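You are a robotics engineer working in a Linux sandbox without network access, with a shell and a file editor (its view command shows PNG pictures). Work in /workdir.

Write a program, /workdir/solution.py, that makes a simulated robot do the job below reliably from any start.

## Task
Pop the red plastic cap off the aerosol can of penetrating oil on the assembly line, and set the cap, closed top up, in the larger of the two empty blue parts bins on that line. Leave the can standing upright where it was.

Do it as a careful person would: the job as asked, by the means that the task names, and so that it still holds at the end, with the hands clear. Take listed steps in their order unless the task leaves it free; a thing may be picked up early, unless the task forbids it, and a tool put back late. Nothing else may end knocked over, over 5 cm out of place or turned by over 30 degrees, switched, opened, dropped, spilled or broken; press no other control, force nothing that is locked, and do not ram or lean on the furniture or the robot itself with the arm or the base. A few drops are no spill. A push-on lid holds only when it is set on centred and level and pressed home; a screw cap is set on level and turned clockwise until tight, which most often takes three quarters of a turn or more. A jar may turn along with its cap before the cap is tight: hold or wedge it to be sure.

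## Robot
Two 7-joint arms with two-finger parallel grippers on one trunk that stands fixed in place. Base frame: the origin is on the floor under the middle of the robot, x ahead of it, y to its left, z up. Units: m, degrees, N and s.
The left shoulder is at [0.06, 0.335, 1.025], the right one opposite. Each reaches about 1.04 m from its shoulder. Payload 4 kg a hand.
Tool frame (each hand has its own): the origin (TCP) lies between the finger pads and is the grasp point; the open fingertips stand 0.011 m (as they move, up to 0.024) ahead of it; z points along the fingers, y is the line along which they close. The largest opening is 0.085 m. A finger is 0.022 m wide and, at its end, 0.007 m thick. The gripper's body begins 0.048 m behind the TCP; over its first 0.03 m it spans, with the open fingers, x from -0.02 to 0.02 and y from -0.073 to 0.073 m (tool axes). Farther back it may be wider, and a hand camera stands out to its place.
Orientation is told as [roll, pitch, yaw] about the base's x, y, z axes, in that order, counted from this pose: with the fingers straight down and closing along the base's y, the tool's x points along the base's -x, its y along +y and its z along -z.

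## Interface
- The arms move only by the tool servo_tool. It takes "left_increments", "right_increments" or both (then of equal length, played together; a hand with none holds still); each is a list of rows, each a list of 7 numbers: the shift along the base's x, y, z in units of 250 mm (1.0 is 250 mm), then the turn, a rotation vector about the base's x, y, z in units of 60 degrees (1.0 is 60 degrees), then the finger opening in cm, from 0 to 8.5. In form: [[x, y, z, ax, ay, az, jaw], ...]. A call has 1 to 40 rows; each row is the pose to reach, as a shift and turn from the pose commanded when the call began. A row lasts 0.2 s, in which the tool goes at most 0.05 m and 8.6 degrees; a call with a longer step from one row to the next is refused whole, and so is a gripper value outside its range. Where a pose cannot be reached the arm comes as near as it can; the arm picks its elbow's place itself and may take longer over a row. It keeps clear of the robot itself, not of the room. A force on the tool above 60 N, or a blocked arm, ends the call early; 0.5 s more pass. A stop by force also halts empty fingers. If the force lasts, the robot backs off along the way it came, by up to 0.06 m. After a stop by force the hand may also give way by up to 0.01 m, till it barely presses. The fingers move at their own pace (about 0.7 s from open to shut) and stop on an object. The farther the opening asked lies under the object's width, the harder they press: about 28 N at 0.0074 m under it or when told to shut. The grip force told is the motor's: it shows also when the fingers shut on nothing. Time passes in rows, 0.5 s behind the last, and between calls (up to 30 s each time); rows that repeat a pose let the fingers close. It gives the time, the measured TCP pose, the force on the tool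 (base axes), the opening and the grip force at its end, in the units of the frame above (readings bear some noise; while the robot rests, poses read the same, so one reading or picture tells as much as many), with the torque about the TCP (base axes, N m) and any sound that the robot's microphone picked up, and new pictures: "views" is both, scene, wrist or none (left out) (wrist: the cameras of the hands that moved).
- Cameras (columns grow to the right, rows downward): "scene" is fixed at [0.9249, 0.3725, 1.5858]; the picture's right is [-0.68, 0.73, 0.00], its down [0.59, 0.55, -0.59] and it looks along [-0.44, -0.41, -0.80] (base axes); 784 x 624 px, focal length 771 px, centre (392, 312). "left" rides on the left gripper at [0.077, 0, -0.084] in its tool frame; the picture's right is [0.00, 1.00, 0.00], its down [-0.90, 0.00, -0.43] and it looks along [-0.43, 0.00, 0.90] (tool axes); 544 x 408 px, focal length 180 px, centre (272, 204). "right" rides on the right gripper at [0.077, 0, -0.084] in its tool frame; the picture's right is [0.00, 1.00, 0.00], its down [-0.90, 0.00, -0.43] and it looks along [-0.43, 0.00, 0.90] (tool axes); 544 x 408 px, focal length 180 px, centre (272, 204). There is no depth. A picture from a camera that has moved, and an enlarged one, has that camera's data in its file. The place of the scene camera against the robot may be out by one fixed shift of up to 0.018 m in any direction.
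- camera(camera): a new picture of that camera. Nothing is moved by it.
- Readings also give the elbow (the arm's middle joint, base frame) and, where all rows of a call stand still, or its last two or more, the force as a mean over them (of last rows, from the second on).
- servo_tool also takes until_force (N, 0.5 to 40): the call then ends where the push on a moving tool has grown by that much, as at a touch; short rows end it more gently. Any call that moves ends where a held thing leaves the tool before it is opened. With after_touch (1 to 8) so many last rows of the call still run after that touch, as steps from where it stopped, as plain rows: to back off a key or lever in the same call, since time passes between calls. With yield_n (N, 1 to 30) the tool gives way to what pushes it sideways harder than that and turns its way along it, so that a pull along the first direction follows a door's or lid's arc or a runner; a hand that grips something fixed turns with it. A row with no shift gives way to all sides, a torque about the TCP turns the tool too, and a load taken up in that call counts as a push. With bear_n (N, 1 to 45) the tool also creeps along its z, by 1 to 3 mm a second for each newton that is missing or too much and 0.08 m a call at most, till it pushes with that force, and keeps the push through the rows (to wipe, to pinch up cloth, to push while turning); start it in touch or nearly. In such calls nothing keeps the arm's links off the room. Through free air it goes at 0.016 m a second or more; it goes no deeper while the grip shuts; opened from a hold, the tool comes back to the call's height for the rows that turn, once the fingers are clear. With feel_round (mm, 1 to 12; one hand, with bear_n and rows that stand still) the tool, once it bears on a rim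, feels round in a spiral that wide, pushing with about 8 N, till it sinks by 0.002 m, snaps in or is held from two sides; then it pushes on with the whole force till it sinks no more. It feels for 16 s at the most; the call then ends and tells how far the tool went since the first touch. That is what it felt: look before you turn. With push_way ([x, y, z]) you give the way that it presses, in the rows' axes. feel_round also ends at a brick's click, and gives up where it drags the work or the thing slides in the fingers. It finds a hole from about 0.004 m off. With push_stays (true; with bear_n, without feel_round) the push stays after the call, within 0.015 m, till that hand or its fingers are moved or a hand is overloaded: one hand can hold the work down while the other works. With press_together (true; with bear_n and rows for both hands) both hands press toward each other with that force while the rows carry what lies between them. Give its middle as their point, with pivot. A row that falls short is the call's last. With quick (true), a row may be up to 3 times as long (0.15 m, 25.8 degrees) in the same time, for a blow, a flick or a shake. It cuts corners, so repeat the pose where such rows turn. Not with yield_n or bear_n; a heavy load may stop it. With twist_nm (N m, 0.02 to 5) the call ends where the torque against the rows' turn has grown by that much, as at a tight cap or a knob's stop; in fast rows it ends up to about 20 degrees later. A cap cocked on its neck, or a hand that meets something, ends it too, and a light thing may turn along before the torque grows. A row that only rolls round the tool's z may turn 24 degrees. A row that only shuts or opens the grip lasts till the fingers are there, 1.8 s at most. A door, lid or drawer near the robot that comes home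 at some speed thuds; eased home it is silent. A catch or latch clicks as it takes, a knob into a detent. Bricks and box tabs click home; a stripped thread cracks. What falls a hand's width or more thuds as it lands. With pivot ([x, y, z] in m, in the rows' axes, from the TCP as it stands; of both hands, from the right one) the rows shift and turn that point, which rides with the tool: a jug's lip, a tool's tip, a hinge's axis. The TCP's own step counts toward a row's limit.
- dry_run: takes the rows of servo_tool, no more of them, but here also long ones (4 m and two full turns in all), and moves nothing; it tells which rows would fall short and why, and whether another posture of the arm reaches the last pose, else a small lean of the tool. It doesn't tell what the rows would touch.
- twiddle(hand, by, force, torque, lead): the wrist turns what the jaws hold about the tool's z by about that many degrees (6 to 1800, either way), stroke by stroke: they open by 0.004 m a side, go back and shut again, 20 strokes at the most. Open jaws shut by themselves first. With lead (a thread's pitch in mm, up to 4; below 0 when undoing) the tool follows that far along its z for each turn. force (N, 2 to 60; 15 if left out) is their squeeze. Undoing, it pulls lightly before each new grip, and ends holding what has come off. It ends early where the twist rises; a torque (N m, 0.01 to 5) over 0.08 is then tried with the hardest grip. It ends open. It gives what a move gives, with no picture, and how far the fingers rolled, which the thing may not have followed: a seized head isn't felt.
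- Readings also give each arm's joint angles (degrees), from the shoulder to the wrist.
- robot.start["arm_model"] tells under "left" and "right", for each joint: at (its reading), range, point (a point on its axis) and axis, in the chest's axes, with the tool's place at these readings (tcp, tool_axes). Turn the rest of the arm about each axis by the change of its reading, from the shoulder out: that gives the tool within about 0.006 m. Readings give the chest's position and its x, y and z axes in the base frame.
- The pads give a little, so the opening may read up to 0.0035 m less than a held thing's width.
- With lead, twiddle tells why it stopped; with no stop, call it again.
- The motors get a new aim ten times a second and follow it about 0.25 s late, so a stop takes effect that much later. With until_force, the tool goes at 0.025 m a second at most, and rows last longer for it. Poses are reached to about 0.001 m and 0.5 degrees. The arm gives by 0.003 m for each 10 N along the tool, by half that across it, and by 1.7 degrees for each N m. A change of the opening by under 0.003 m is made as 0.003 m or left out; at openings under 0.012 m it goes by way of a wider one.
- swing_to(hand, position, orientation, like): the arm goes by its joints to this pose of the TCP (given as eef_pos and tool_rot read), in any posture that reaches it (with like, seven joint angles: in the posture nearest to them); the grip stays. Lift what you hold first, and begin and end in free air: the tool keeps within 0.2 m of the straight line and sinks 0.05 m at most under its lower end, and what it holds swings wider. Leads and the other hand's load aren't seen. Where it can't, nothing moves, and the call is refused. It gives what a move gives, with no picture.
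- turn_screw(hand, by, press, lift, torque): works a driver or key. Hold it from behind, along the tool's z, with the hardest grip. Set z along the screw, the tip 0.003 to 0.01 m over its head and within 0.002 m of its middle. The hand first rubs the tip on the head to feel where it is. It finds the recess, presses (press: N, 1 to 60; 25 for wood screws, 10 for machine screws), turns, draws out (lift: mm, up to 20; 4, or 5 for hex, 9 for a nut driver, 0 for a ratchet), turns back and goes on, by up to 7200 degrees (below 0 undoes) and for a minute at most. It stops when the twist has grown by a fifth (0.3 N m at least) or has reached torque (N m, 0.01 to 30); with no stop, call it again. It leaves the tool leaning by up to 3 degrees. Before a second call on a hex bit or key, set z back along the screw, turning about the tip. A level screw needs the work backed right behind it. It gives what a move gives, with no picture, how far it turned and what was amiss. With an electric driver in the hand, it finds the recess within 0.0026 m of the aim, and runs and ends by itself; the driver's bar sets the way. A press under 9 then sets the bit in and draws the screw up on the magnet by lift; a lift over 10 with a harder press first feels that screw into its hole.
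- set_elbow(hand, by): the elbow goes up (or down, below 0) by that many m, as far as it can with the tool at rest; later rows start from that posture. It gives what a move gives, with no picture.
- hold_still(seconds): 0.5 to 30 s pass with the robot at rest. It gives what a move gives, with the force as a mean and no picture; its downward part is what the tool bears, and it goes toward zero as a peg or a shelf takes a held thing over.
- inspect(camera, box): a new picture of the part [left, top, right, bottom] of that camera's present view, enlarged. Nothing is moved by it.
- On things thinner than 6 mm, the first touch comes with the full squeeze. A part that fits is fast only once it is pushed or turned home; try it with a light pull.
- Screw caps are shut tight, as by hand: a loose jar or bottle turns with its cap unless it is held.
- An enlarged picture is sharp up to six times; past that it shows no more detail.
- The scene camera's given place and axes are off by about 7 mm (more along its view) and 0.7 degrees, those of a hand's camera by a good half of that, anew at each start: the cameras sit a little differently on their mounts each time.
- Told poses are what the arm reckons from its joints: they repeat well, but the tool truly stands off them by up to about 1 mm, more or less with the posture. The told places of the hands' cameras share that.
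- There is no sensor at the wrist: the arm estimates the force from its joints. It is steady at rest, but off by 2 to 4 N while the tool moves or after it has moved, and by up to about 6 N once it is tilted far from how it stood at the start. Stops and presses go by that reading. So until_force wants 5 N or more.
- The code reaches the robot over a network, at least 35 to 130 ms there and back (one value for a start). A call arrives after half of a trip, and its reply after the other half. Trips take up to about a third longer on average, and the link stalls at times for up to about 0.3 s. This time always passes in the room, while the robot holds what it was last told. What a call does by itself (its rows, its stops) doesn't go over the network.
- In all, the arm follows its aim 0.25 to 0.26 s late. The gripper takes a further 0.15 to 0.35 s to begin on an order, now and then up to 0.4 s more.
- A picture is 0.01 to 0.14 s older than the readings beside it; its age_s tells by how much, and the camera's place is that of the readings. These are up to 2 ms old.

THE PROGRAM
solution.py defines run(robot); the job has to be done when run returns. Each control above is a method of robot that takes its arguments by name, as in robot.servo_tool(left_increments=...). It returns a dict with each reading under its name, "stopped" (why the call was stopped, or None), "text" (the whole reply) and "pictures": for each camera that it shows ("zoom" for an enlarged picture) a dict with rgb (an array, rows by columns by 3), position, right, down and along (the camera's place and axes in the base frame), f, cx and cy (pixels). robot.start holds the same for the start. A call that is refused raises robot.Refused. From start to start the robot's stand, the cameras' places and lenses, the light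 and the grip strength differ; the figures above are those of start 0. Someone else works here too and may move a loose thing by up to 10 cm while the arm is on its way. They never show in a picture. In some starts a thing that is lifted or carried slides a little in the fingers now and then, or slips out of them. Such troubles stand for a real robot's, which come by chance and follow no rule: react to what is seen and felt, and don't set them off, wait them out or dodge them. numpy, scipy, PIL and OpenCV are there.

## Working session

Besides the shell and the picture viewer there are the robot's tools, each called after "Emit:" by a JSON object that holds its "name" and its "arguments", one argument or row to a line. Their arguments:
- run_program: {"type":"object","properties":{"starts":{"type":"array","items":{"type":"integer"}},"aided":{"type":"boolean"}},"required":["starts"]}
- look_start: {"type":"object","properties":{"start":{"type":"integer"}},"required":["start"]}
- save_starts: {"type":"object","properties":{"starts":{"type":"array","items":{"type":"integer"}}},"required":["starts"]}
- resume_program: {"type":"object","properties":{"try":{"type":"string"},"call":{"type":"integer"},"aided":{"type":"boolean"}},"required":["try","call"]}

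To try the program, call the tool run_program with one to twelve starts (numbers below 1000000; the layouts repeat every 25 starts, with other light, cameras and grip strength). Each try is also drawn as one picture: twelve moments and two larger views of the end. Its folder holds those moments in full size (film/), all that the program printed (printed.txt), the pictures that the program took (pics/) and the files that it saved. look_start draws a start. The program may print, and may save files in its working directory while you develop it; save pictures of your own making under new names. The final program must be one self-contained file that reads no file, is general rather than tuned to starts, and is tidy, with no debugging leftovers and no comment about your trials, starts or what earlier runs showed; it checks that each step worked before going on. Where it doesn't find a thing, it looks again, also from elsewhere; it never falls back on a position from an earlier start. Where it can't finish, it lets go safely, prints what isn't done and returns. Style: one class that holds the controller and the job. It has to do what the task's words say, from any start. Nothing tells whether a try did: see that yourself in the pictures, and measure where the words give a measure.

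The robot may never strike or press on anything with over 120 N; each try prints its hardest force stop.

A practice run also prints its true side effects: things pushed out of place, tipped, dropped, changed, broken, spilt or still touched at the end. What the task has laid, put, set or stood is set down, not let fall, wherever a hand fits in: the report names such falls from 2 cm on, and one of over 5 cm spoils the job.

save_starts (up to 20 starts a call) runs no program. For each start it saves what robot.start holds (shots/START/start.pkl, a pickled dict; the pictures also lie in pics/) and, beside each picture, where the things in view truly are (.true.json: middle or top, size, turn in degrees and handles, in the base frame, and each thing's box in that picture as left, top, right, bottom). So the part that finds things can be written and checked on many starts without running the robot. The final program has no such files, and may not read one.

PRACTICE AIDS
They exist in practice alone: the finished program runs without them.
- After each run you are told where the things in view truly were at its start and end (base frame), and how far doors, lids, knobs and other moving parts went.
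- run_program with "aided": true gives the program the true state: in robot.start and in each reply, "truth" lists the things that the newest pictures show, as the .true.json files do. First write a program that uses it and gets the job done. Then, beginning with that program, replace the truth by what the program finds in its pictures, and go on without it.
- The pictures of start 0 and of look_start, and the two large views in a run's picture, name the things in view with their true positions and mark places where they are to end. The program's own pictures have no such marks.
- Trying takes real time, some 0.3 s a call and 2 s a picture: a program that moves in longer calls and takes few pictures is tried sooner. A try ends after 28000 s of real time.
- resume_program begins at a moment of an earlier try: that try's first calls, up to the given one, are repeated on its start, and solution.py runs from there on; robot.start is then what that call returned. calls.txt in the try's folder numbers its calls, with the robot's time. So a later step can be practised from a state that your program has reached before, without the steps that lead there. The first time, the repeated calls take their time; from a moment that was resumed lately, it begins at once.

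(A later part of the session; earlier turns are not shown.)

View /tmp/a.png

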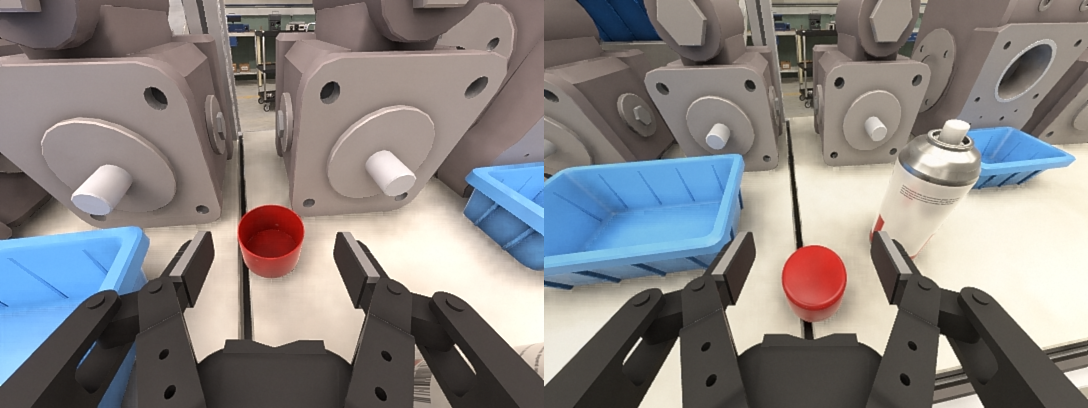

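```bash
cd /workdir && wc dev/main.py && sed -n 1,420p dev/main.py
```

```text
  929  5725 47334 dev/main.py
"""Pop the red cap off the oil can and set it, closed top up, in the larger empty blue bin.

The right hand holds the can down on the line.  The left hand pulls and rocks the cap off and
sets it in the bin.  The cap is then looked at, and picked up again if it is not as it should be.

Lengths are in metres and angles in degrees.  A hand's pose is (tcp, axes), with the tool's
x, y and z as the columns of axes.  A cap's pose is (centre, top), where top points from its open
end to its closed one.  A bin is [x, y, yaw, length, width, height].
"""
import itertools
from collections import namedtuple

import cv2
import numpy as np
from scipy.ndimage import map_coordinates
from scipy.optimize import least_squares
from scipy.spatial.transform import Rotation

HANDS = ('left', 'right')
UP = np.array([0.0, 0.0, 1.0])
TOOL_DOWN = np.diag([-1.0, 1.0, -1.0])
OPEN = 0.085
ELBOW_UP = [10, 15, 0, 100, 0, 20, 0]

RADIUS = 0.033          # of the can and of its cap
CAP_HEIGHT = 0.046
CAP_PROFILE = ((0.0322, -0.023), (0.0323, 0.0173), (0.0302, 0.023))     # radius, height
CAP_SEAT = 0.153        # from the can's foot to the middle of the seated cap
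CAN_HEIGHT = 0.162      # to the top of the nozzle
CAP_GRIP = 0.015        # the TCP's height over the middle of a standing cap
CROSSING = 0.25         # the TCP's height over the line where it passes over the can
BIN_LIP = 0.01
BIN_TAPER = 0.021       # how far a bin's foot lies inside its rim
BIN_FLOOR = 0.003

# Places in front of the robot to look from: TCP and heading of each hand.
LOOKOUTS = (
    {'left': ((0.64, 0.28, 1.08), 0), 'right': ((0.64, -0.20, 1.08), 15)},
    {'left': ((0.68, 0.14, 1.18), -20), 'right': ((0.64, -0.26, 1.18), -15)},
    {'left': ((0.68, 0.36, 1.18), 20), 'right': ((0.66, -0.08, 1.18), 25)},
)

# A grip on the cap: the hand's pose, the width gripped, the opening before, the cap's pose in the tool frame.
Grip = namedtuple('Grip', 'cost tcp axes width opening offset top')


# ---------------------------------------------------------------- shapes

def unit(vector):
    return vector / np.linalg.norm(vector)


def level(heading):
    return np.array([np.cos(np.radians(heading)), np.sin(np.radians(heading)), 0.0])


def aim(heading, pitch, roll=0.0):
    """Tool axes for fingers that point to a heading and dip by pitch; camera on top at roll 0."""
    angles = np.stack([heading, pitch - 90, 180 - roll], -1)
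    return Rotation.from_euler('ZYZ', angles, degrees=True).as_matrix() @ TOOL_DOWN


def way_out(axes):
    """The direction, back and upward, in which open fingers leave what stands between them."""
    return unit(axes[2, 0] * axes[:, 0] - axes[:, 2])


def round_body(centre, axis, profile):
    """Points on the circles (radius, height) of a body of revolution."""
    across = unit(np.cross(axis, [0.3, 0.5, 0.81]))
    angle = np.linspace(0, 2 * np.pi, 40, endpoint=False)[:, None]
    ring = np.cos(angle) * across + np.sin(angle) * np.cross(axis, across)
    return np.vstack([centre + radius * ring + height * axis for radius, height in profile])


def cap_depth(top):
    """How far the lowest point of the cap lies under its centre."""
    return RADIUS * np.hypot(top[0], top[1]) + CAP_HEIGHT / 2 * abs(top[2])


def bin_body(box, table, per_side=2):
    """Points on the rim and the walls of a bin."""
    x, y, yaw, length, width, height = box
    run, side = np.linspace(-1, 1, per_side), np.ones(per_side)
    rings = [(0, height), (0, height - BIN_LIP)]
    rings += zip(np.linspace(BIN_LIP, BIN_TAPER, 4), np.linspace(height, 0, 4))
    points = []
    for inset, z in rings:
        a, b = length / 2 - inset, width / 2 - inset
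        u = np.r_[run * (a - 0.005), run * (a - 0.005), side * a, -side * a]
        v = np.r_[side * b, -side * b, run * (b - 0.005), run * (b - 0.005)]
        points.append([x, y, table + z] + np.outer(u, level(yaw)) + np.outer(v, level(yaw + 90)))
    return np.vstack(points)


def hand_boxes(opening):
    """Lower and upper corners of boxes that cover the hand, in the tool frame."""
    half, tip = opening / 2, 0.024 - 0.013 * (opening / OPEN) ** 2
    boxes = [((-0.020, -half - 0.031, -0.092), (0.020, half + 0.031, -0.037)),      # knuckles
             ((-0.038, -0.042, -0.130), (0.038, 0.042, -0.092)),                    # body
             ((-0.047, -0.047, -0.340), (0.047, 0.047, -0.130)),                    # wrist
             ((-0.054, -0.021, -0.122), (0.000, 0.021, -0.082)),                    # box under it
             ((0.000, -0.018, -0.115), (0.094, 0.018, -0.076)),                     # camera
             ((0.000, -0.048, -0.170), (0.082, 0.048, -0.130))]                     # module on top
    for x, thick, back, front in ((0.011, 0.008, tip - 0.038, tip), (0.014, 0.02, -0.037, tip - 0.02)):
        boxes += [((-x, half, back), (x, half + thick, front)),
                  ((-x, -half - thick, back), (x, -half, front))]
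    return np.array(boxes).transpose(1, 0, 2)


# ---------------------------------------------------------------- pictures

def project(picture, points):
    offset = points - picture['position']
    scale = picture['f'] / np.maximum(offset @ picture['along'], 0.01)
    return np.stack([picture['cx'] + scale * (offset @ picture['right']),
                     picture['cy'] + scale * (offset @ picture['down'])], -1)


def sight(picture, pixel):
    """The line of sight through a pixel, scaled to a depth of one."""
    return picture['along'] + (picture['right'] * (pixel[0] - picture['cx'])
                               + picture['down'] * (pixel[1] - picture['cy'])) / picture['f']


def at_height(picture, pixel, z):
    line = sight(picture, pixel)
    return picture['position'] + line * (z - picture['position'][2]) / min(line[2], -1e-3)


def sample(image, pixels):
    return map_coordinates(image, [pixels[..., 1] - 0.5, pixels[..., 0] - 0.5], order=1, mode='nearest')


def convex(pixels):
    return pixels[cv2.convexHull(pixels.astype(np.float32), returnPoints=False).ravel()]


def outside(hull, pixels):
    """How far each pixel lies outside a convex polygon (negative: inside)."""
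    sides = np.roll(hull, -1, 0) - hull
    normals = sides[:, ::-1] * [1, -1] / np.maximum(np.linalg.norm(sides, axis=1), 1e-9)[:, None]
    return (pixels @ normals.T - (hull * normals).sum(1)).max(1)


def patches(picture, colour, ignore=None):
    """The red or blue patches of a picture, each with the part of its outline that is its own.

    Outline that borders on the dark gripper, on the picture's edge or on the body whose points
    are given as ignore is left out, since the thing may go on behind these.
    """
    rgb = cv2.resize(cv2.GaussianBlur(picture['rgb'].astype(np.float32), (0, 0), 0.6), None, fx=2, fy=2)
    r, g, b = rgb.transpose(2, 0, 1)
    red = (r - np.maximum(g, b) > 0.22 * r + 8) & (g - b < 0.25 * (r - g) + 6)
    hidden = (rgb.max(2) < 100) & (np.ptp(rgb, axis=2) < 22) & ~red
    if colour == 'red':
        # Nought for grey and for the bins' blue, both of which the glossy cap mirrors.
        strength = r - 1.8 * g + 0.8 * b
        mask = (strength > 0.08 * rgb.max(2) + 14) & (cv2.dilate(red.astype(np.uint8), np.ones((61, 61))) > 0)
    else:
        strength = b - r
        mask = (strength > 0.2 * b + 10) & (g > r + 0.2 * strength) & (b > g)
        hidden |= red
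    mask = (mask & (strength > 0.45 * cv2.dilate(strength, np.ones((7, 7))))).astype(np.uint8)
    hidden = hidden.astype(np.uint8)
    hidden[:2] = hidden[-2:] = hidden[:, :2] = hidden[:, -2:] = 1
    if ignore is not None:
        cover = (2 * convex(project(picture, ignore))).astype(np.int32)
        cv2.fillConvexPoly(mask, cover, 0)
        cv2.fillConvexPoly(hidden, cover, 1)
    hidden = cv2.dilate(hidden, np.ones((9, 9)))
    mask = cv2.morphologyEx(mask, cv2.MORPH_OPEN, cv2.getStructuringElement(cv2.MORPH_ELLIPSE, (7, 7)))
    found = []
    for contour in cv2.findContours(mask, cv2.RETR_EXTERNAL, cv2.CHAIN_APPROX_NONE)[0]:
        area, contour = cv2.contourArea(contour) / 4, contour[:, 0]
        if area < 100:
            continue
        pixels = (contour + 0.5) / 2
        own = (outside(convex(pixels), pixels) > -1.2) & (hidden[contour[:, 1], contour[:, 0]] == 0)
        if own.sum() >= 30:
            inside = cv2.fillPoly(np.zeros_like(mask), [contour], 1)
            found.append({'picture': picture, 'area': area, 'middle': pixels.mean(0), 'whole': own.mean(),
                          'filled': mask[inside > 0].mean(), 'outline': pixels[own][::max(1, own.sum() // 80)]})
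    return sorted(found, key=lambda patch: -patch['area'])


def fit(patch, shape, guess, spread, inner=1.0):
    """The parameters with which shape's outline best matches the patch, and the misfit left.

    The misfit is the mean distance between the outlines as a share of the patch's size.  Where
    the patch falls short of the shape, the distance counts inner times.
    """
    guess, spread = np.array(guess, float), np.array(spread, float)

    def gaps(parameters):
        gap = outside(convex(project(patch['picture'], shape(parameters))), patch['outline']) + 0.2
        return np.maximum(gap, inner * gap)

    best = guess
    for tolerance in (5.0, 0.7):
        best = least_squares(lambda p: np.r_[gaps(p), (p - guess) / spread], best,
                             x_scale=spread, loss='soft_l1', f_scale=tolerance, max_nfev=25).x
    return best, np.abs(gaps(best)).mean() / np.sqrt(patch['area'])


def locate_cap(patch, top=UP):
    """The centre of a cap with a known axis that would make this patch, and the misfit."""
    picture = patch['picture']
    line = sight(picture, patch['middle'])
    depth = picture['f'] * np.sqrt(3.4 * RADIUS ** 2 * np.linalg.norm(line) / patch['area'])
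    return fit(patch, lambda centre: round_body(centre, top, CAP_PROFILE),
               picture['position'] + depth * line, [0.1] * 3)


def resting_cap(patch, floor):
    """The misfit and pose of the cap, standing or lying on a floor, that best makes this patch.

    Of a lying cap the rounded edge tells the closed end.  A standing one is taken to be upright.
    """
    guess = np.r_[at_height(patch['picture'], patch['middle'], floor + 0.03)[:2], 0]
    fits = []
    for heading in (None, *range(0, 360, 45)):
        def pose(p, heading=heading):
            top = UP if heading is None else level(heading + p[2])
            return np.r_[p[:2], floor + cap_depth(top)], top
        best, misfit = fit(patch, lambda p: round_body(*pose(p), CAP_PROFILE), guess, [0.1, 0.1, 40], inner=0.3)
        fits.append((misfit, *pose(best)))
    return min(fits, key=lambda item: item[0])


def open_upward(picture, centre):
    """Whether a standing cap shows a dark hollow inside a bright rim."""
    r, g, _ = picture['rgb'].astype(float).transpose(2, 0, 1)
    rings = [round_body(centre, UP, [(radius, CAP_HEIGHT / 2)]) for radius in np.arange(0, 0.033, 0.0004)]
    seen = sample(np.where(r > 1.3 * g, r, 0), project(picture, np.array(rings)))
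    return np.median(seen[:-15]) < 0.82 * np.median(seen[-15:].max(0))


def mount_error(pictures, tcp, axes):
    """How far a hand camera sits from its told place (tool frame), from the edges of the open pads."""
    brightness = np.mean([np.log(picture['rgb'].mean(2) + 20) for picture in pictures], 0)
    brightness = cv2.GaussianBlur(brightness, (0, 0), 0.6)
    # Edges of one pad in mm: from, to, and a step to the brighter side.
    edges = np.array([[(-10, 42.5, -20), (-10, 42.5, 7.6), (0, -0.8, 0)],
                      [(-8, 42.5, 9.6), (9, 42.5, 9.6), (0, -0.8, 0)],
                      [(12, 43.5, -26), (12, 43.5, 5.6), (0, 0.7, 0)],
                      [(12, 44.5, -28), (12, 48.5, -28), (0, 0, 0.6)]]) / 1000
    edges = np.vstack([edges, edges * [1, -1, 1]])
    along = np.linspace(edges[:, 0], edges[:, 1], 6)
    probes = tcp + np.array([along + edges[:, 2], along - edges[:, 2]]).reshape(2, -1, 3) @ axes.T
    best = np.zeros(3)
    for span, count in ((0.02, 33), (0.004, 17), (0.0006, 7)):
        shifts = best + list(itertools.product(np.linspace(-span, span, count), repeat=3))
        seen = sample(brightness, project(pictures[-1], probes - (shifts @ axes.T)[:, None, None]))
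        contrast = np.tanh((seen[:, 0] - seen[:, 1]) / 0.5).mean(1)
        best = shifts[contrast.argmax()]
    return best if contrast.max() > 0.4 else np.zeros(3)


class CapJob:
    """The controller of both arms, and the job."""

    def __init__(self, robot):
        self.robot = robot
        self.now = dict(robot.start)
        self.jaw = dict.fromkeys(HANDS, OPEN)
        self.mount = {hand: np.zeros(3) for hand in HANDS}
        self.pad_pictures = {hand: [] for hand in HANDS}
        self.shoulder = {}
        for hand in HANDS:
            model = robot.start['arm_model'][hand]
            joints = np.array(model['point'])
            self.shoulder[hand] = np.r_[joints[0, :2], joints[1, 2]] + robot.start['chest position']
        self.upper_arm, self.forearm = np.linalg.norm(np.diff(joints[1::2], axis=0), axis=1)
        self.arm_span = self.upper_arm + self.forearm - 0.005
        self.hand_length = np.linalg.norm(model['tcp'] - joints[5])
        self.can = None         # the middle of the can's foot; its z is the height of the line
        self.bins = []          # the larger one first
        self.overview = []      # the blue patches seen from the lookouts
        self.held = None        # the cap's pose in the left tool frame, while it is off the can
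        self.label = 0.0        # how much of the can's foot looked red before it was gripped
        self.missed = []        # tool axes of the grips on the loose cap that failed
        self.barrier = np.inf   # the x at which the left fingertips have met something
        self.todo = {'cap': 'the cap is still on the can'}

    # ------------------------------------------------------------ moving

    def pose(self, hand):
        turn = Rotation.from_euler('xyz', self.now[hand + '_tool_rot'], degrees=True)
        return np.array(self.now[hand + '_eef_pos']), turn.as_matrix() @ TOOL_DOWN

    def play(self, paths, **options):
        """Play rows of (shift, rotation vector), counted from the commanded pose."""
        rows = {hand + '_increments': [np.r_[shift / 0.25, turn / 60, self.jaw[hand] * 100].tolist()
                                       for shift, turn in path] for hand, path in paths.items()}
        reply = self.robot.servo_tool(**rows, **options)
        self.now.update(reply)
        return reply

    def move(self, goals, step=0.03, **options):
        """Go straight to the given poses, by at most step a row."""
        ways = {}
        for hand, (tcp, axes) in goals.items():
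            tcp_now, axes_now = self.pose(hand)
            ways[hand] = tcp - tcp_now, Rotation.from_matrix(axes @ axes_now.T).as_rotvec(degrees=True)
        count = max(max(np.linalg.norm(shift) / step, np.linalg.norm(turn) / 7) for shift, turn in ways.values())
        shares = np.linspace(0, 1, min(int(count) + 1, 40) + 1)[1:]
        return self.play({hand: [(shift * share, turn * share) for share in shares]
                          for hand, (shift, turn) in ways.items()}, **options)

    def go(self, goals, step=0.03):
        """Move through free air, as near to the given poses as the arms reach."""
        reply = self.move({hand: (self.pulled_in(hand, *goal), goal[1]) for hand, goal in goals.items()}, step)
        if reply['stopped'] and 'left the tool' not in reply['stopped']:
            raise RuntimeError('a move was stopped: ' + reply['stopped'])

    def feel_to(self, tcp, axes):
        """Move the left hand slowly, stopping at a touch; returns how far short of tcp it ends."""
        for _ in range(3):
            before = self.pose('left')[0]
            reply = self.move({'left': (tcp, axes)}, 0.005, until_force=7)
            if 'force' not in str(reply['stopped']) or np.linalg.norm(self.pose('left')[0] - before) < 0.003:
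                break
        return np.linalg.norm(self.pose('left')[0] - tcp)

    def shift(self, hand, by, rows=3):
        return self.play({hand: [(by * (row + 1) / rows, np.zeros(3)) for row in range(rows)]})

    def swing(self, hand, tcp, axes):
        orientation = Rotation.from_matrix(axes @ TOOL_DOWN).as_euler('xyz', degrees=True)
        self.now.update(self.robot.swing_to(hand=hand, position=tcp.tolist(),
                                            orientation=orientation.tolist(), like=ELBOW_UP))

    def set_jaw(self, hand, opening):
        self.jaw[hand] = opening
        self.play({hand: [(np.zeros(3), np.zeros(3))] * 4})

    def grips(self, hand, width=None):
        """Whether the shut fingers hold something (of this width)."""
        opening = self.now[hand + '_gripper_width']
        return self.jaw[hand] == 0 and opening > 0.03 and (width is None or abs(opening - width) < 0.006)

    def lower(self, tcp, axes):
        """Take the held cap down to tcp, and a little past it, until it bears; returns the height left."""
        if self.pose('left')[0][2] < tcp[2] + 0.02 or self.feel_to(tcp + 0.012 * UP, axes) < 0.008:
            for _ in range(3):
                before = self.pose('left')[0][2]
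                if self.grips('left'):
                    self.move({'left': (tcp - 0.012 * UP, axes)}, 0.003, until_force=5)
                if not tcp[2] + 0.003 < self.pose('left')[0][2] < before - 0.0015:
                    break
        return self.pose('left')[0][2] - tcp[2]

    def to_lookout(self, lookout, hands=HANDS):
        self.go({hand: (np.array(lookout[hand][0]), aim(lookout[hand][1], 45)) for hand in hands})

    def rise(self):
        """Take the left hand up to where it passes over the can and the bins."""
        tcp, axes = self.pose('left')
        if tcp[2] < self.can[2] + CROSSING - 0.03:
            self.go({'left': (np.r_[tcp[:2], self.can[2] + CROSSING], axes)}, 0.02)

    def cross_to(self, tcp, axes):
        """Take the left hand up, and across to the place above a pose."""
        self.rise()
        tcp_now, axes_now = self.pose('left')
        above = np.r_[tcp[:2], max(self.can[2] + CROSSING, tcp[2])]
        if axes_now[2, 0] < 0.1 or axes[2, 0] < 0.1:
            # A wrist that is rolled far turns by way of its middle position.
            self.go({'left': ((tcp_now + above) / 2 + 0.02 * UP, aim(self.heading('left', above), 45))})
        self.go({'left': (above, axes)})

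    # ------------------------------------------------------------ reach and room

    def heading(self, hand, point):
        offset = point - self.shoulder[hand]
        return np.degrees(np.arctan2(offset[1], offset[0]))

    def wrist(self, hand, tcp, axes):
        """The wrist's place, counted from the shoulder."""
        return tcp - self.hand_length * axes[:, 2] - self.shoulder[hand]

    def reaches(self, hand, tcp, axes):
        """Whether the arm gets there, and the left one without swinging out toward the machine."""
        wrist = self.wrist(hand, tcp, axes)
        span = np.linalg.norm(wrist)
        if span > self.arm_span or hand == 'right':
            return span <= self.arm_span
        # The arm keeps its elbow up, in the plane of the shoulder, the wrist and the fingers.
        along = (self.upper_arm ** 2 - self.forearm ** 2 + span ** 2) / (2 * span)
        bend = axes[:, 2] - (axes[:, 2] @ wrist) * wrist / span ** 2
        outward = unit(np.r_[-bend[:2], abs(bend[2]) + 0.1])
        elbow = along * wrist / span + np.sqrt(self.upper_arm ** 2 - along ** 2) * outward
        return max(wrist[1], elbow[1]) < 0.18

    def pulled_in(self, hand, tcp, axes):
        """The TCP, drawn level toward the shoulder if it lies out of reach."""
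        wrist = self.wrist(hand, tcp, axes)
        excess = np.hypot(*wrist[:2]) - np.sqrt(max(self.arm_span ** 2 - wrist[2] ** 2, 0))
        return tcp - max(excess, 0) * unit(wrist * [1, 1, 0])

    def obstacles(self, with_can=True):
        bodies = [bin_body(box, self.can[2], 30) for box in self.bins]
        if with_can:
            bodies.append(round_body(self.can, UP, [(RADIUS, z) for z in np.linspace(0.02, CAN_HEIGHT, 9)]))
        return np.vstack(bodies)

    def clearance(self, tcp, axes, opening, obstacles):
        """The least gap between the hand and the line's top or the obstacles (negative: overlap)."""
        low, high = hand_boxes(opening)
        local = ((obstacles - tcp) @ axes)[:, None]
        lowest = tcp[2] + np.minimum(low * axes[2], high * axes[2]).sum(1).min()
        return min(np.maximum(low - local, local - high).max(2).min(), lowest - self.can[2])

    # ------------------------------------------------------------ seeing

    def corrected(self, hand, picture):
        picture = {key: np.asarray(picture[key])
                   for key in ('rgb', 'position', 'right', 'down', 'along', 'f', 'cx', 'cy')}
        picture['position'] = picture['position'] + self.pose(hand)[1] @ self.mount[hand]
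```

```bash
cd /workdir && sed -n 420,1100p dev/main.py
```

```text
        picture['position'] = picture['position'] + self.pose(hand)[1] @ self.mount[hand]
        return picture

    def look(self, hand):
        """A picture from a hand camera; the first ones also tell how the camera sits."""
        picture = self.corrected(hand, self.robot.camera(camera=hand)['pictures'][hand])
        if len(self.pad_pictures[hand]) < 3 and self.now[hand + '_gripper_width'] > OPEN - 0.0005:
            self.pad_pictures[hand].append(picture)
            tcp, axes = self.pose(hand)
            error = mount_error(self.pad_pictures[hand], tcp, axes)
            self.mount[hand] += error
            picture['position'] = picture['position'] + axes @ error
        return picture

    def seated_cap(self, hands):
        """The centre of the cap on the can as these cameras see it, or None."""
        seen = []
        for hand in hands:
            picture = self.look(hand)
            for patch in patches(picture, 'red')[:6]:
                centre, misfit = locate_cap(patch)
                if self.can is None:
                    expected = np.linalg.norm(centre - self.shoulder['left']) < 1.15 and 0.7 < centre[2] < 1.25
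                else:
                    offset = centre - self.can - CAP_SEAT * UP
                    expected = np.linalg.norm(offset) < 0.25 and abs(offset[2]) < 0.025
                if expected and misfit < 0.02 and patch['whole'] > 0.4:
                    seen.append((patch['area'] * patch['whole'], centre))
                    break
        if not seen or np.ptp([centre for _, centre in seen], axis=0).max() > 0.03:
            return None
        return np.average([centre for _, centre in seen], 0, [weight for weight, _ in seen])

    def track_can(self, hands):
        """Update the can's place; returns how far it is from where it was thought, or None."""
        centre = self.seated_cap(hands)
        if centre is None:
            return None
        foot = centre - CAP_SEAT * UP
        moved = 0.0 if self.can is None else np.linalg.norm((foot - self.can)[:2])
        self.can = foot
        return moved

    def find_bins(self):
        """Measure the empty blue bins that stand on the line near the can."""
        table, self.bins = self.can[2], []
        for patch in sorted(self.overview, key=lambda patch: -patch['area'] * patch['whole']):
            middle = at_height(patch['picture'], patch['middle'], table + 0.04)
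            if np.linalg.norm(middle - self.can) > 0.8 or patch['filled'] < 0.9 or patch['whole'] < 0.4:
                continue
            box, misfit = fit(patch, lambda box: bin_body(box, table),
                              [*middle[:2], 0, 0.15, 0.2, 0.07], [0.1, 0.1, 60, 0.1, 0.1, 0.01])
            shaped = misfit < 0.025 and 0.08 < min(box[3:5]) and max(box[3:5]) < 0.45 and 0.03 < box[5] < 0.14
            if shaped and all(np.linalg.norm(box[:2] - known[:2]) > 0.11 for known in self.bins):
                self.bins.append(box)
        self.bins.sort(key=lambda box: -box[3] * box[4])

    def track_bin(self, picture):
        """Update the larger bin's place; returns how far it has moved, or None if it is not seen."""
        box, table = self.bins[0], self.can[2]
        for patch in patches(picture, 'blue')[:3]:
            middle = at_height(picture, patch['middle'], table + 0.04)[:2]
            distances = [np.linalg.norm(middle - known[:2]) for known in self.bins]
            if np.argmin(distances) or distances[0] > 0.25:
                continue
            for guess in (box[:3], np.r_[middle, box[2]]):
                place, misfit = fit(patch, lambda p: bin_body(np.r_[p, box[3:]], table), guess, [0.02, 0.02, 15])
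                if misfit < 0.02:
                    self.bins[0] = np.r_[place, box[3:]]
                    return np.linalg.norm(place[:2] - box[:2])
        return None

    def track_held_cap(self, picture):
        """Update where the cap sits in the left fingers, in case it has slid."""
        tcp, axes = self.pose('left')
        offset, top = self.held
        for patch in patches(picture, 'red')[:1]:
            centre, misfit = locate_cap(patch, axes @ top)
            if misfit < 0.015 and np.linalg.norm(centre - tcp - axes @ offset) < 0.03:
                self.held = (centre - tcp) @ axes, top

    def can_foot(self):
        """The outline of the can's lower part, where its label is red."""
        return round_body(self.can, UP, [(RADIUS + 0.006, -0.004), (RADIUS + 0.006, 0.062)])

    def label_share(self):
        """How much of the place of the can's foot looks red to the right camera."""
        picture = self.look('right')
        foot = convex(project(picture, self.can_foot()))
        red = sum(patch['area'] for patch in patches(picture, 'red') if outside(foot, patch['middle'][None])[0] < 0)
        return red / cv2.contourArea(foot.astype(np.float32))

    def spot_cap(self, picture):
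        """The misfit and pose of the cap, wherever it rests in this picture; or None."""
        fits = []
        for patch in patches(picture, 'red', self.can_foot())[:4]:
            centre, misfit = locate_cap(patch)
            if misfit < 0.05 and np.linalg.norm(centre - self.can - CAP_SEAT * UP) < 0.035:
                return 0.0, centre, UP
            middle = at_height(picture, patch['middle'], self.can[2] + 0.03)
            if np.linalg.norm(middle - self.can) < 0.9 and patch['whole'] > 0.3:
                fits.append(resting_cap(patch, self.can[2] + BIN_FLOOR * self.in_bin(middle)))
        return min((item for item in fits if item[0] < 0.04), key=lambda item: item[0], default=None)

    def search_cap(self):
        """Where the cap is, as seen from where the left hand stands or else from the lookouts."""
        seen = self.spot_cap(self.look('left'))
        for lookout in LOOKOUTS:
            if seen is None:
                self.cross_to(np.array(lookout['left'][0]), aim(lookout['left'][1], 45))
                self.to_lookout(lookout, ['right'])
                seen = self.spot_cap(self.look('left')) or self.spot_cap(self.look('right'))
        if seen is None:
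            raise RuntimeError('the cap is not to be seen on the line')
        return seen[1]

    def enlarged_cap(self, picture, centre):
        """The misfit and pose of the cap from an enlarged view, with its ends told apart; or None."""
        pixels = project(picture, round_body(centre, UP, [(0.045, -0.035), (0.045, 0.035)]))
        box = np.clip([pixels.min(0) - 5, pixels.max(0) + 5], 0, picture['rgb'].shape[1::-1]).astype(int)
        zoom = self.corrected('left', self.robot.inspect(camera='left', box=box.ravel().tolist())['pictures']['zoom'])
        seen = self.spot_cap(zoom)
        if seen is not None and seen[2][2] > 0 and open_upward(zoom, seen[1]):
            return seen[0], seen[1], -UP
        return seen

    def find_cap(self):
        """The pose of the cap once it lies still, from the clearest of a few views from above."""
        centre, views = self.search_cap(), []
        for aside in (0, -0.07, 0.07, 0, -0.04, 0.04):
            if self.on_can(centre):
                return centre, UP
            tcp = centre - 0.06 * level(self.heading('left', centre))
            tcp[1:] = min(tcp[1] + aside, self.shoulder['left'][1] + 0.15), self.can[2] + CROSSING
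            self.cross_to(tcp, aim(self.heading('left', tcp), 50))
            picture = self.look('left')
            self.track_bin(picture)
            seen = self.spot_cap(picture)
            if seen is None or np.linalg.norm(seen[1] - centre) > 0.025:
                centre, views = self.search_cap(), []
                continue
            views += filter(None, [self.enlarged_cap(picture, seen[1])])
            if views:
                misfit, centre, top = min(views, key=lambda view: view[0])
                if misfit < (0.012 if top[2] else 0.005) or len(views) == 3:
                    return centre, top
        raise RuntimeError('the cap cannot be seen well enough to pick it up')

    def on_can(self, centre):
        return centre[2] > self.can[2] + CAP_SEAT - 0.04

    def in_bin(self, centre):
        x, y, yaw, length, width, _ = self.bins[0]
        offset = centre - [x, y, 0]
        return abs(offset @ level(yaw)) < length / 2 and abs(offset @ level(yaw + 90)) < width / 2

    # ------------------------------------------------------------ planning

    def plan_can_grip(self):
        """A nearly level grip on the can's lower part, from the side away from the left hand."""
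        obstacles, options = self.obstacles(with_can=False), []
        for turn, pitch, height in itertools.product((12, 6, 18, 0, 24, -8), (15, 10, 20), (0.05, 0.06, 0.07)):
            tcp, axes = self.can + height * UP, aim(self.heading('right', self.can) + turn, pitch)
            if self.reaches('right', tcp, axes):
                room = min(self.clearance(tcp - back * axes[:, 2], axes, OPEN, obstacles) for back in (0, 0.06, 0.12))
                options.append((min(room, 0.012), tcp, axes))
        if not options or max(option[0] for option in options) < 0.002:
            raise RuntimeError('the right hand cannot get at the can')
        return max(options, key=lambda option: option[0])[1:]

    def plan_cap_grip(self):
        """The steepest grip on the seated cap with which it can be lifted and set in the bin."""
        tcp = self.can + (CAP_SEAT + CAP_GRIP) * UP
        goal = np.r_[self.bins[0][:2], self.can[2] + CAP_HEIGHT / 2 + CAP_GRIP]
        goal -= 0.003 * level(self.heading('left', goal))
        for pitch in np.arange(56, 14, -0.5):
            axes = aim(self.heading('left', tcp), pitch)
            if self.reaches('left', tcp + 0.055 * UP, axes) and (
                    pitch <= 40 or self.reaches('left', goal, aim(self.heading('left', goal), pitch))):
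                return tcp, axes
        raise RuntimeError('the left hand cannot get at the cap')

    def plan_bin_pose(self, offset, top):
        """The hand pose that stands a cap held like this in the bin with most room, or None."""
        x, y, yaw, length, width, _ = self.bins[0]
        middle = np.array([x, y, self.can[2] + BIN_FLOOR])
        heading, obstacles, options = self.heading('left', middle), self.obstacles(), []
        pitch = np.degrees(np.arctan2(-top[2], top[0]))
        for turn, tilt, ahead in itertools.product((0, -10, 10), (0, -3, 3, -6, 6), np.arange(-0.02, 0.021, 0.002)):
            axes, move = aim(heading + turn, pitch + tilt), ahead * level(heading)
            tcp = middle + move + cap_depth(axes @ top) * UP - axes @ offset
            spare = min(length / 2 - abs(move @ level(yaw)), width / 2 - abs(move @ level(yaw + 90)))
            if spare > BIN_TAPER + RADIUS and self.reaches('left', tcp, axes):
                room = self.clearance(tcp, axes, OPEN, obstacles)
                score = min(room, 0.01) - 0.001 * abs(tilt) - 0.0001 * abs(turn) - 0.1 * abs(ahead)
                if room > -0.004:
                    options.append((score, tcp, axes))
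        return max(options, key=lambda option: option[0])[1:] if options else None

    def work_spot(self):
        """The roomiest place on the line between the can and the bins."""
        obstacles = self.obstacles()
        feet = [bin_body(box, self.can[2])[-8:] for box in self.bins]
        spots = np.vstack([np.linspace(self.can, foot[foot[:, 0].argsort()[:2]].mean(0), 40) for foot in feet])
        spots -= [0.025, 0, 0]
        spots = spots[[not self.in_bin(spot) for spot in spots]]
        room = np.linalg.norm(spots[:, None, :2] - obstacles[:, :2], axis=2).min(1)
        return spots[(np.minimum(room, 0.1) - 0.2 * np.linalg.norm(spots - self.shoulder['left'], axis=1)).argmax()]

    def hand_turns(self, point, roll_step):
        """A spread of left-hand orientations at a point, and a measure of each one's awkwardness."""
        turn, pitch, roll = np.array(list(itertools.product(
            range(-32, 49, 8), range(15, 61, 5), range(-160, 161, roll_step)))).T
        within_wrist = np.abs(roll - 1.5 * turn) <= 165
        axes = aim(self.heading('left', point) + turn, pitch, roll)
        return (0.1 * np.abs(turn) + 0.05 * np.abs(roll))[within_wrist], axes[within_wrist]

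    def plan_grips(self, centre, top):
        """The ways to grip a loose cap, the easiest first."""
        obstacles, grips = self.obstacles(), []
        obstacles = obstacles[np.linalg.norm(obstacles - centre, axis=1) < 0.3]
        for awkward, axes in zip(*self.hand_turns(centre, 5)):
            local = top @ axes
            if abs(local[1]) < 0.05:
                # Across the cap's wall: with the middle of the pads, or more and more with their tips.
                local, ways = unit(local * [1, 0, 1]), ((0, 0.066), (0.012, 0.066), (0.022, 0.065), (0.032, 0.06))
            elif abs(local[1]) > 0.995:
                # From end to end, at the rim.
                local, ways = np.sign(local) * [0, 1, 0], ((0.026, CAP_HEIGHT), (0.04, CAP_HEIGHT))
            else:
                continue
            inward = unit(axes[:, 2] - (axes[:, 2] @ top) * top)
            for (short, width), play in itertools.product(ways, (0.019, 0.011)):
                tcp = centre + 0.012 * abs(top[2]) * UP - short * inward
                if not self.reaches('left', tcp, axes):
                    continue
                room = min(self.clearance(tcp + back * way_out(axes), axes, width + play, obstacles)
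                           for back in (0, 0.03, 0.07))
                if room > -0.003:
                    cost = awkward + 15000 * short ** 2 + 500 * (0.019 - play) + 2000 * max(0.008 - room, 0)
                    cost += 15 * sum(np.trace(axes.T @ missed) > 2.85 for missed in self.missed)
                    cost += 200 * (tcp[0] + 0.011 * axes[0, 2] > self.barrier)
                    grips.append(Grip(cost, tcp, axes, width, width + play, (centre - tcp) @ axes, local))
        return sorted(grips, key=lambda grip: grip.cost)[:300]

    def plan_regrip(self, grips):
        """A grip, and the hand's pose at the work spot, that leave the cap upright; or None.

        Failing that, they leave it on its side with its closed end toward the robot, from where
        the next grip can stand it up.
        """
        spot, obstacles = self.work_spot(), self.obstacles()
        turns = [(cost, axes) for cost, axes in zip(*self.hand_turns(spot, 20))
                 if self.reaches('left', spot + 0.04 * UP, axes)
                 and self.clearance(spot + 0.045 * UP, axes, OPEN, obstacles) > 0]
        if not grips or not turns:
            return None
        tops = np.einsum('tij,gj->gti', [axes for _, axes in turns], [grip.top for grip in grips])
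        tilt = np.degrees(np.arccos(np.clip(tops[..., 2], -1, 1)))
        lying = 100 + 1.5 * np.abs(tilt - 85) + 30 * tops @ level(self.heading('left', spot))
        costs = np.where(tilt <= 32, tilt, np.where((60 < tilt) & (tilt < 108), lying, 300))
        costs += np.add.outer([grip.cost for grip in grips], [cost for cost, _ in turns])
        for index in costs.argsort(axis=None)[:4000]:
            grip, axes = grips[index // len(turns)], turns[index % len(turns)][1]
            tcp = spot + cap_depth(axes @ grip.top) * UP - axes @ grip.offset
            if self.reaches('left', tcp, axes) and self.clearance(tcp, axes, grip.width + 0.012, obstacles) > 0.003:
                return grip, (tcp, axes)
        return None

    # ------------------------------------------------------------ the job

    def survey(self):
        """Unfold both arms toward the line, and find the can and the two bins."""
        for hand in HANDS:
            tcp, heading = LOOKOUTS[0][hand]
            self.swing(hand, np.array(tcp), aim(heading, 45))
        for lookout in LOOKOUTS:
            if lookout is not LOOKOUTS[0]:
                self.to_lookout(lookout)
            self.track_can(HANDS)
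            self.overview += [patch for hand in HANDS for patch in patches(self.look(hand), 'blue')[:5]]
            if self.can is not None:
                self.find_bins()
            if len(self.bins) >= 2:
                return
        raise RuntimeError('the can was not found' if self.can is None else 'the two empty bins were not found')

    def hold_can(self):
        """Grip the can with the right hand and press it lightly on the line."""
        for attempt in range(6):
            (tcp, axes), (cap_tcp, cap_axes) = self.plan_can_grip(), self.plan_cap_grip()
            grip_height = tcp[2] - self.can[2]
            self.go({'right': (tcp - 0.14 * axes[:, 2], axes), 'left': (cap_tcp - 0.14 * cap_axes[:, 2], cap_axes)})
            moved = self.track_can(HANDS)
            if moved is None:
                self.to_lookout(LOOKOUTS[attempt % len(LOOKOUTS)])
                self.track_can(HANDS)
            if moved is None or moved > 0.02:
                continue
            self.label = self.label_share()
            for back, watchers in ((0.07, HANDS), (0, ['left'])):
                self.go({'right': (self.can + grip_height * UP - back * axes[:, 2], axes)}, 0.015)
                moved = self.track_can(watchers)
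                if moved is None or moved > 0.008:
                    break
            else:
                self.set_jaw('right', 0)
                if self.grips('right', 2 * RADIUS):
                    self.shift('right', -0.008 * UP)
                    return
                self.set_jaw('right', OPEN)
            self.go({'right': (self.pose('right')[0] - 0.1 * axes[:, 2], axes)}, 0.02)
        raise RuntimeError('the can could not be gripped')

    def grip_seated_cap(self):
        """Shut the left fingers on the cap, correcting the aim on the way; returns whether they hold it."""
        for back in (0.06, 0, 0):
            tcp, axes = self.plan_cap_grip()
            if back or np.linalg.norm(tcp - self.pose('left')[0]) > 0.002:
                self.go({'left': (tcp - back * axes[:, 2], axes)}, 0.015)
                self.track_can(['left'])
        self.set_jaw('left', 0)
        return self.grips('left', 2 * RADIUS)

    def work_cap_loose(self):
        """Pull on the cap and rock it, a little more each time; returns whether it gave."""
        tcp, axes = self.pose('left')
        lever = (CAP_GRIP + CAP_HEIGHT / 2) * UP
        forward = unit(axes[:, 2] * [1, 1, 0])
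        reply = self.shift('left', 0.012 * UP, rows=8)
        for angle in (1, -1, 2, -2, 3, -3, 4, -4, 5, -5, None):
            if 'pop' in str(reply.get('heard')) or self.pose('left')[0][2] > tcp[2] + 0.01:
                return True
            if angle is None or reply['stopped']:
                return False
            turns = [-forward * angle * share for share in (0.5, 1, 1, 0.5, 0, 0)]
            reply = self.play({'left': [(Rotation.from_rotvec(turn, degrees=True).apply(lever) - lever, turn)
                                        for turn in turns]})

    def pop_cap(self):
        """Get the cap off the held can and lift it straight up over the nozzle."""
        for _ in range(3):
            gripped = self.grip_seated_cap()
            self.find_bins()    # again, with the height of the line now known from close by
            tcp, axes = self.pose('left')
            if gripped and self.work_cap_loose():
                self.move({'left': (tcp + 0.055 * UP, axes)}, 0.012)
                if self.pose('left')[0][2] > tcp[2] + 0.04 or not self.grips('left'):
                    self.held = -CAP_GRIP * axes[2], axes[2]
                    self.todo['cap'] = 'the cap is off the can but not set in the bin'
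                    return
            self.move({'left': (tcp, axes)}, 0.004)
            self.set_jaw('left', OPEN)
            self.shift('right', -0.003 * UP)
        raise RuntimeError('the cap did not come off')

    def release_can(self):
        """See that the can stands on the line, let go of it and draw the right hand away."""
        tcp, axes = self.pose('right')
        self.move({'right': (tcp - 0.009 * UP, axes)}, 0.002, until_force=5)
        self.set_jaw('right', OPEN)
        self.go({'right': (tcp - 0.14 * axes[:, 2], axes)}, 0.02)
        if self.label_share() < 0.5 * self.label:
            self.todo['can'] = 'the can does not seem to stand where it was'
        self.to_lookout(LOOKOUTS[0], ['right'])

    def release_cap(self, opening=OPEN):
        """Open the left fingers and draw them away from the cap."""
        self.set_jaw('left', opening)
        self.held = None
        tcp, axes = self.pose('left')
        self.go({'left': (tcp + 0.07 * way_out(axes), axes)}, 0.012)
        self.jaw['left'] = OPEN

    def carry_to_bin(self):
        """Carry the held cap over the bin and set it down; returns whether it was set down."""
        for _ in range(8):
            if not self.grips('left'):
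                break
            picture = self.look('left')
            self.track_held_cap(picture)
            seen = self.track_bin(picture) is not None
            goal = self.plan_bin_pose(*self.held)
            if goal is None:
                break
            (tcp, axes), tcp_now = goal, self.pose('left')[0]
            over_rim = tcp + (self.bins[0][5] + 0.018) * UP
            way = (self.pulled_in('left', over_rim, axes) - tcp_now) * [1, 1, 0]
            if np.linalg.norm(way) > 0.2:
                # Keep the height until the hand is past the can.
                self.go({'left': (tcp_now + way - 0.17 * unit(way), axes)}, 0.025)
            elif np.linalg.norm(way) > 0.025 or not seen:
                self.go({'left': (over_rim + (0 if seen else 0.06) * UP, axes)}, 0.02)
            else:
                self.go({'left': (over_rim - 0.025 * UP, axes)}, 0.015)
                if self.grips('left') and self.lower(tcp, axes) < 0.012 and self.grips('left'):
                    self.release_cap()
                    return True
                self.go({'left': (over_rim, axes)}, 0.015)
        return False

    def set_aside(self, tcp, axes, width):
        """Set the held cap down at the work spot, with the hand in the given pose."""
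        self.cross_to(tcp, axes)
        if self.grips('left'):
            self.go({'left': (tcp + 0.06 * UP, axes)}, 0.02)
        if self.grips('left'):
            self.lower(tcp, axes)
        self.release_cap(width + 0.012)

    def deliver(self):
        """Put the held cap in the bin or, failing that, on the line; returns whether it is in the bin."""
        if self.carry_to_bin():
            return True
        if self.grips('left'):
            plan = self.plan_regrip([Grip(0, *self.pose('left'), 2 * RADIUS, OPEN, *self.held)])
            if plan is None:
                raise RuntimeError('there is no room to set the cap down')
            self.set_aside(*plan[1], 2 * RADIUS)
        self.held = None
        self.set_jaw('left', OPEN)
        return False

    def pick_up(self, grip):
        """Grip a loose cap and lift it; returns whether the fingers hold it as planned."""
        tcp, axes = grip.tcp, grip.axes
        before = tcp + 0.06 * way_out(axes)
        self.jaw['left'] = grip.opening
        self.cross_to(before, axes)
        blocked, error = self.feel_to(before, axes) > 0.008, np.zeros(3)
        if not blocked:
            seen = self.spot_cap(self.look('left'))
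            if seen is not None:
                error = (seen[1] - tcp - axes @ grip.offset) * [1, 1, 0]
            if np.linalg.norm(error) > 0.012:
                self.release_cap(grip.opening)
                return False
            blocked = self.feel_to(tcp + error, axes) > 0.006
        if blocked:
            self.barrier = self.pose('left')[0][0] + 0.011 * axes[0, 2] - 0.001
        else:
            self.set_jaw('left', 0)
        if not self.grips('left', grip.width):
            self.missed.append(axes)
            self.release_cap(grip.opening)
            return False
        self.held, self.missed, self.barrier = (grip.offset, grip.top), [], np.inf
        self.go({'left': (before, axes)}, 0.012)
        self.rise()
        return True

    def recover(self, centre, top):
        """Bring a loose cap one step nearer to its place; returns whether it was set in the bin."""
        grips = self.plan_grips(centre, top)
        for grip in grips[:12] if top[2] > 0 else []:
            if grip.cost < grips[0].cost + 10 and self.plan_bin_pose(grip.offset, grip.top):
                return self.pick_up(grip) and self.deliver()
        plan = self.plan_regrip(grips)
        if plan is None:
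            raise RuntimeError('the left hand cannot get at the cap where it lies')
        grip, pose = plan
        if self.pick_up(grip):
            self.set_aside(*pose, grip.width)
        return False

    def do_job(self):
        self.survey()
        centre, top, placed = self.can + CAP_SEAT * UP, UP, False
        for _ in range(8):
            if self.on_can(centre):
                self.hold_can()
                self.pop_cap()
                placed = self.deliver()
                self.release_can()
            else:
                placed = self.recover(centre, top)
            centre, top = self.find_cap()
            if placed and top[2] > 0 and self.in_bin(centre):
                del self.todo['cap']
                return
        raise RuntimeError('the cap did not come to stand in the bin')

    def let_go(self):
        """Put down whatever the hands hold and take them clear."""
        if self.grips('left') and self.held is not None:
            tcp, axes = self.pose('left')
            floor = self.can[2] + cap_depth(axes @ self.held[1]) - (axes @ self.held[0])[2]
            self.lower(np.r_[tcp[:2], floor], axes)
        if self.jaw['left'] < OPEN:
            self.release_cap()
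        if self.jaw['right'] < OPEN:
            self.release_can()

    def run(self):
        try:
            self.do_job()
        except (RuntimeError, self.robot.Refused) as trouble:
            self.todo['why'] = str(trouble)
            try:
                self.let_go()
            except (RuntimeError, self.robot.Refused) as further:
                self.todo['hands'] = f'the hands could not be taken clear: {further}'
        if self.todo:
            print('Not done: ' + '; '.join(self.todo.values()) + '.')
        else:
            print('Done: the cap stands closed top up in the larger bin, and the can where it was.')


def run(robot):
    CapJob(robot).run()
```

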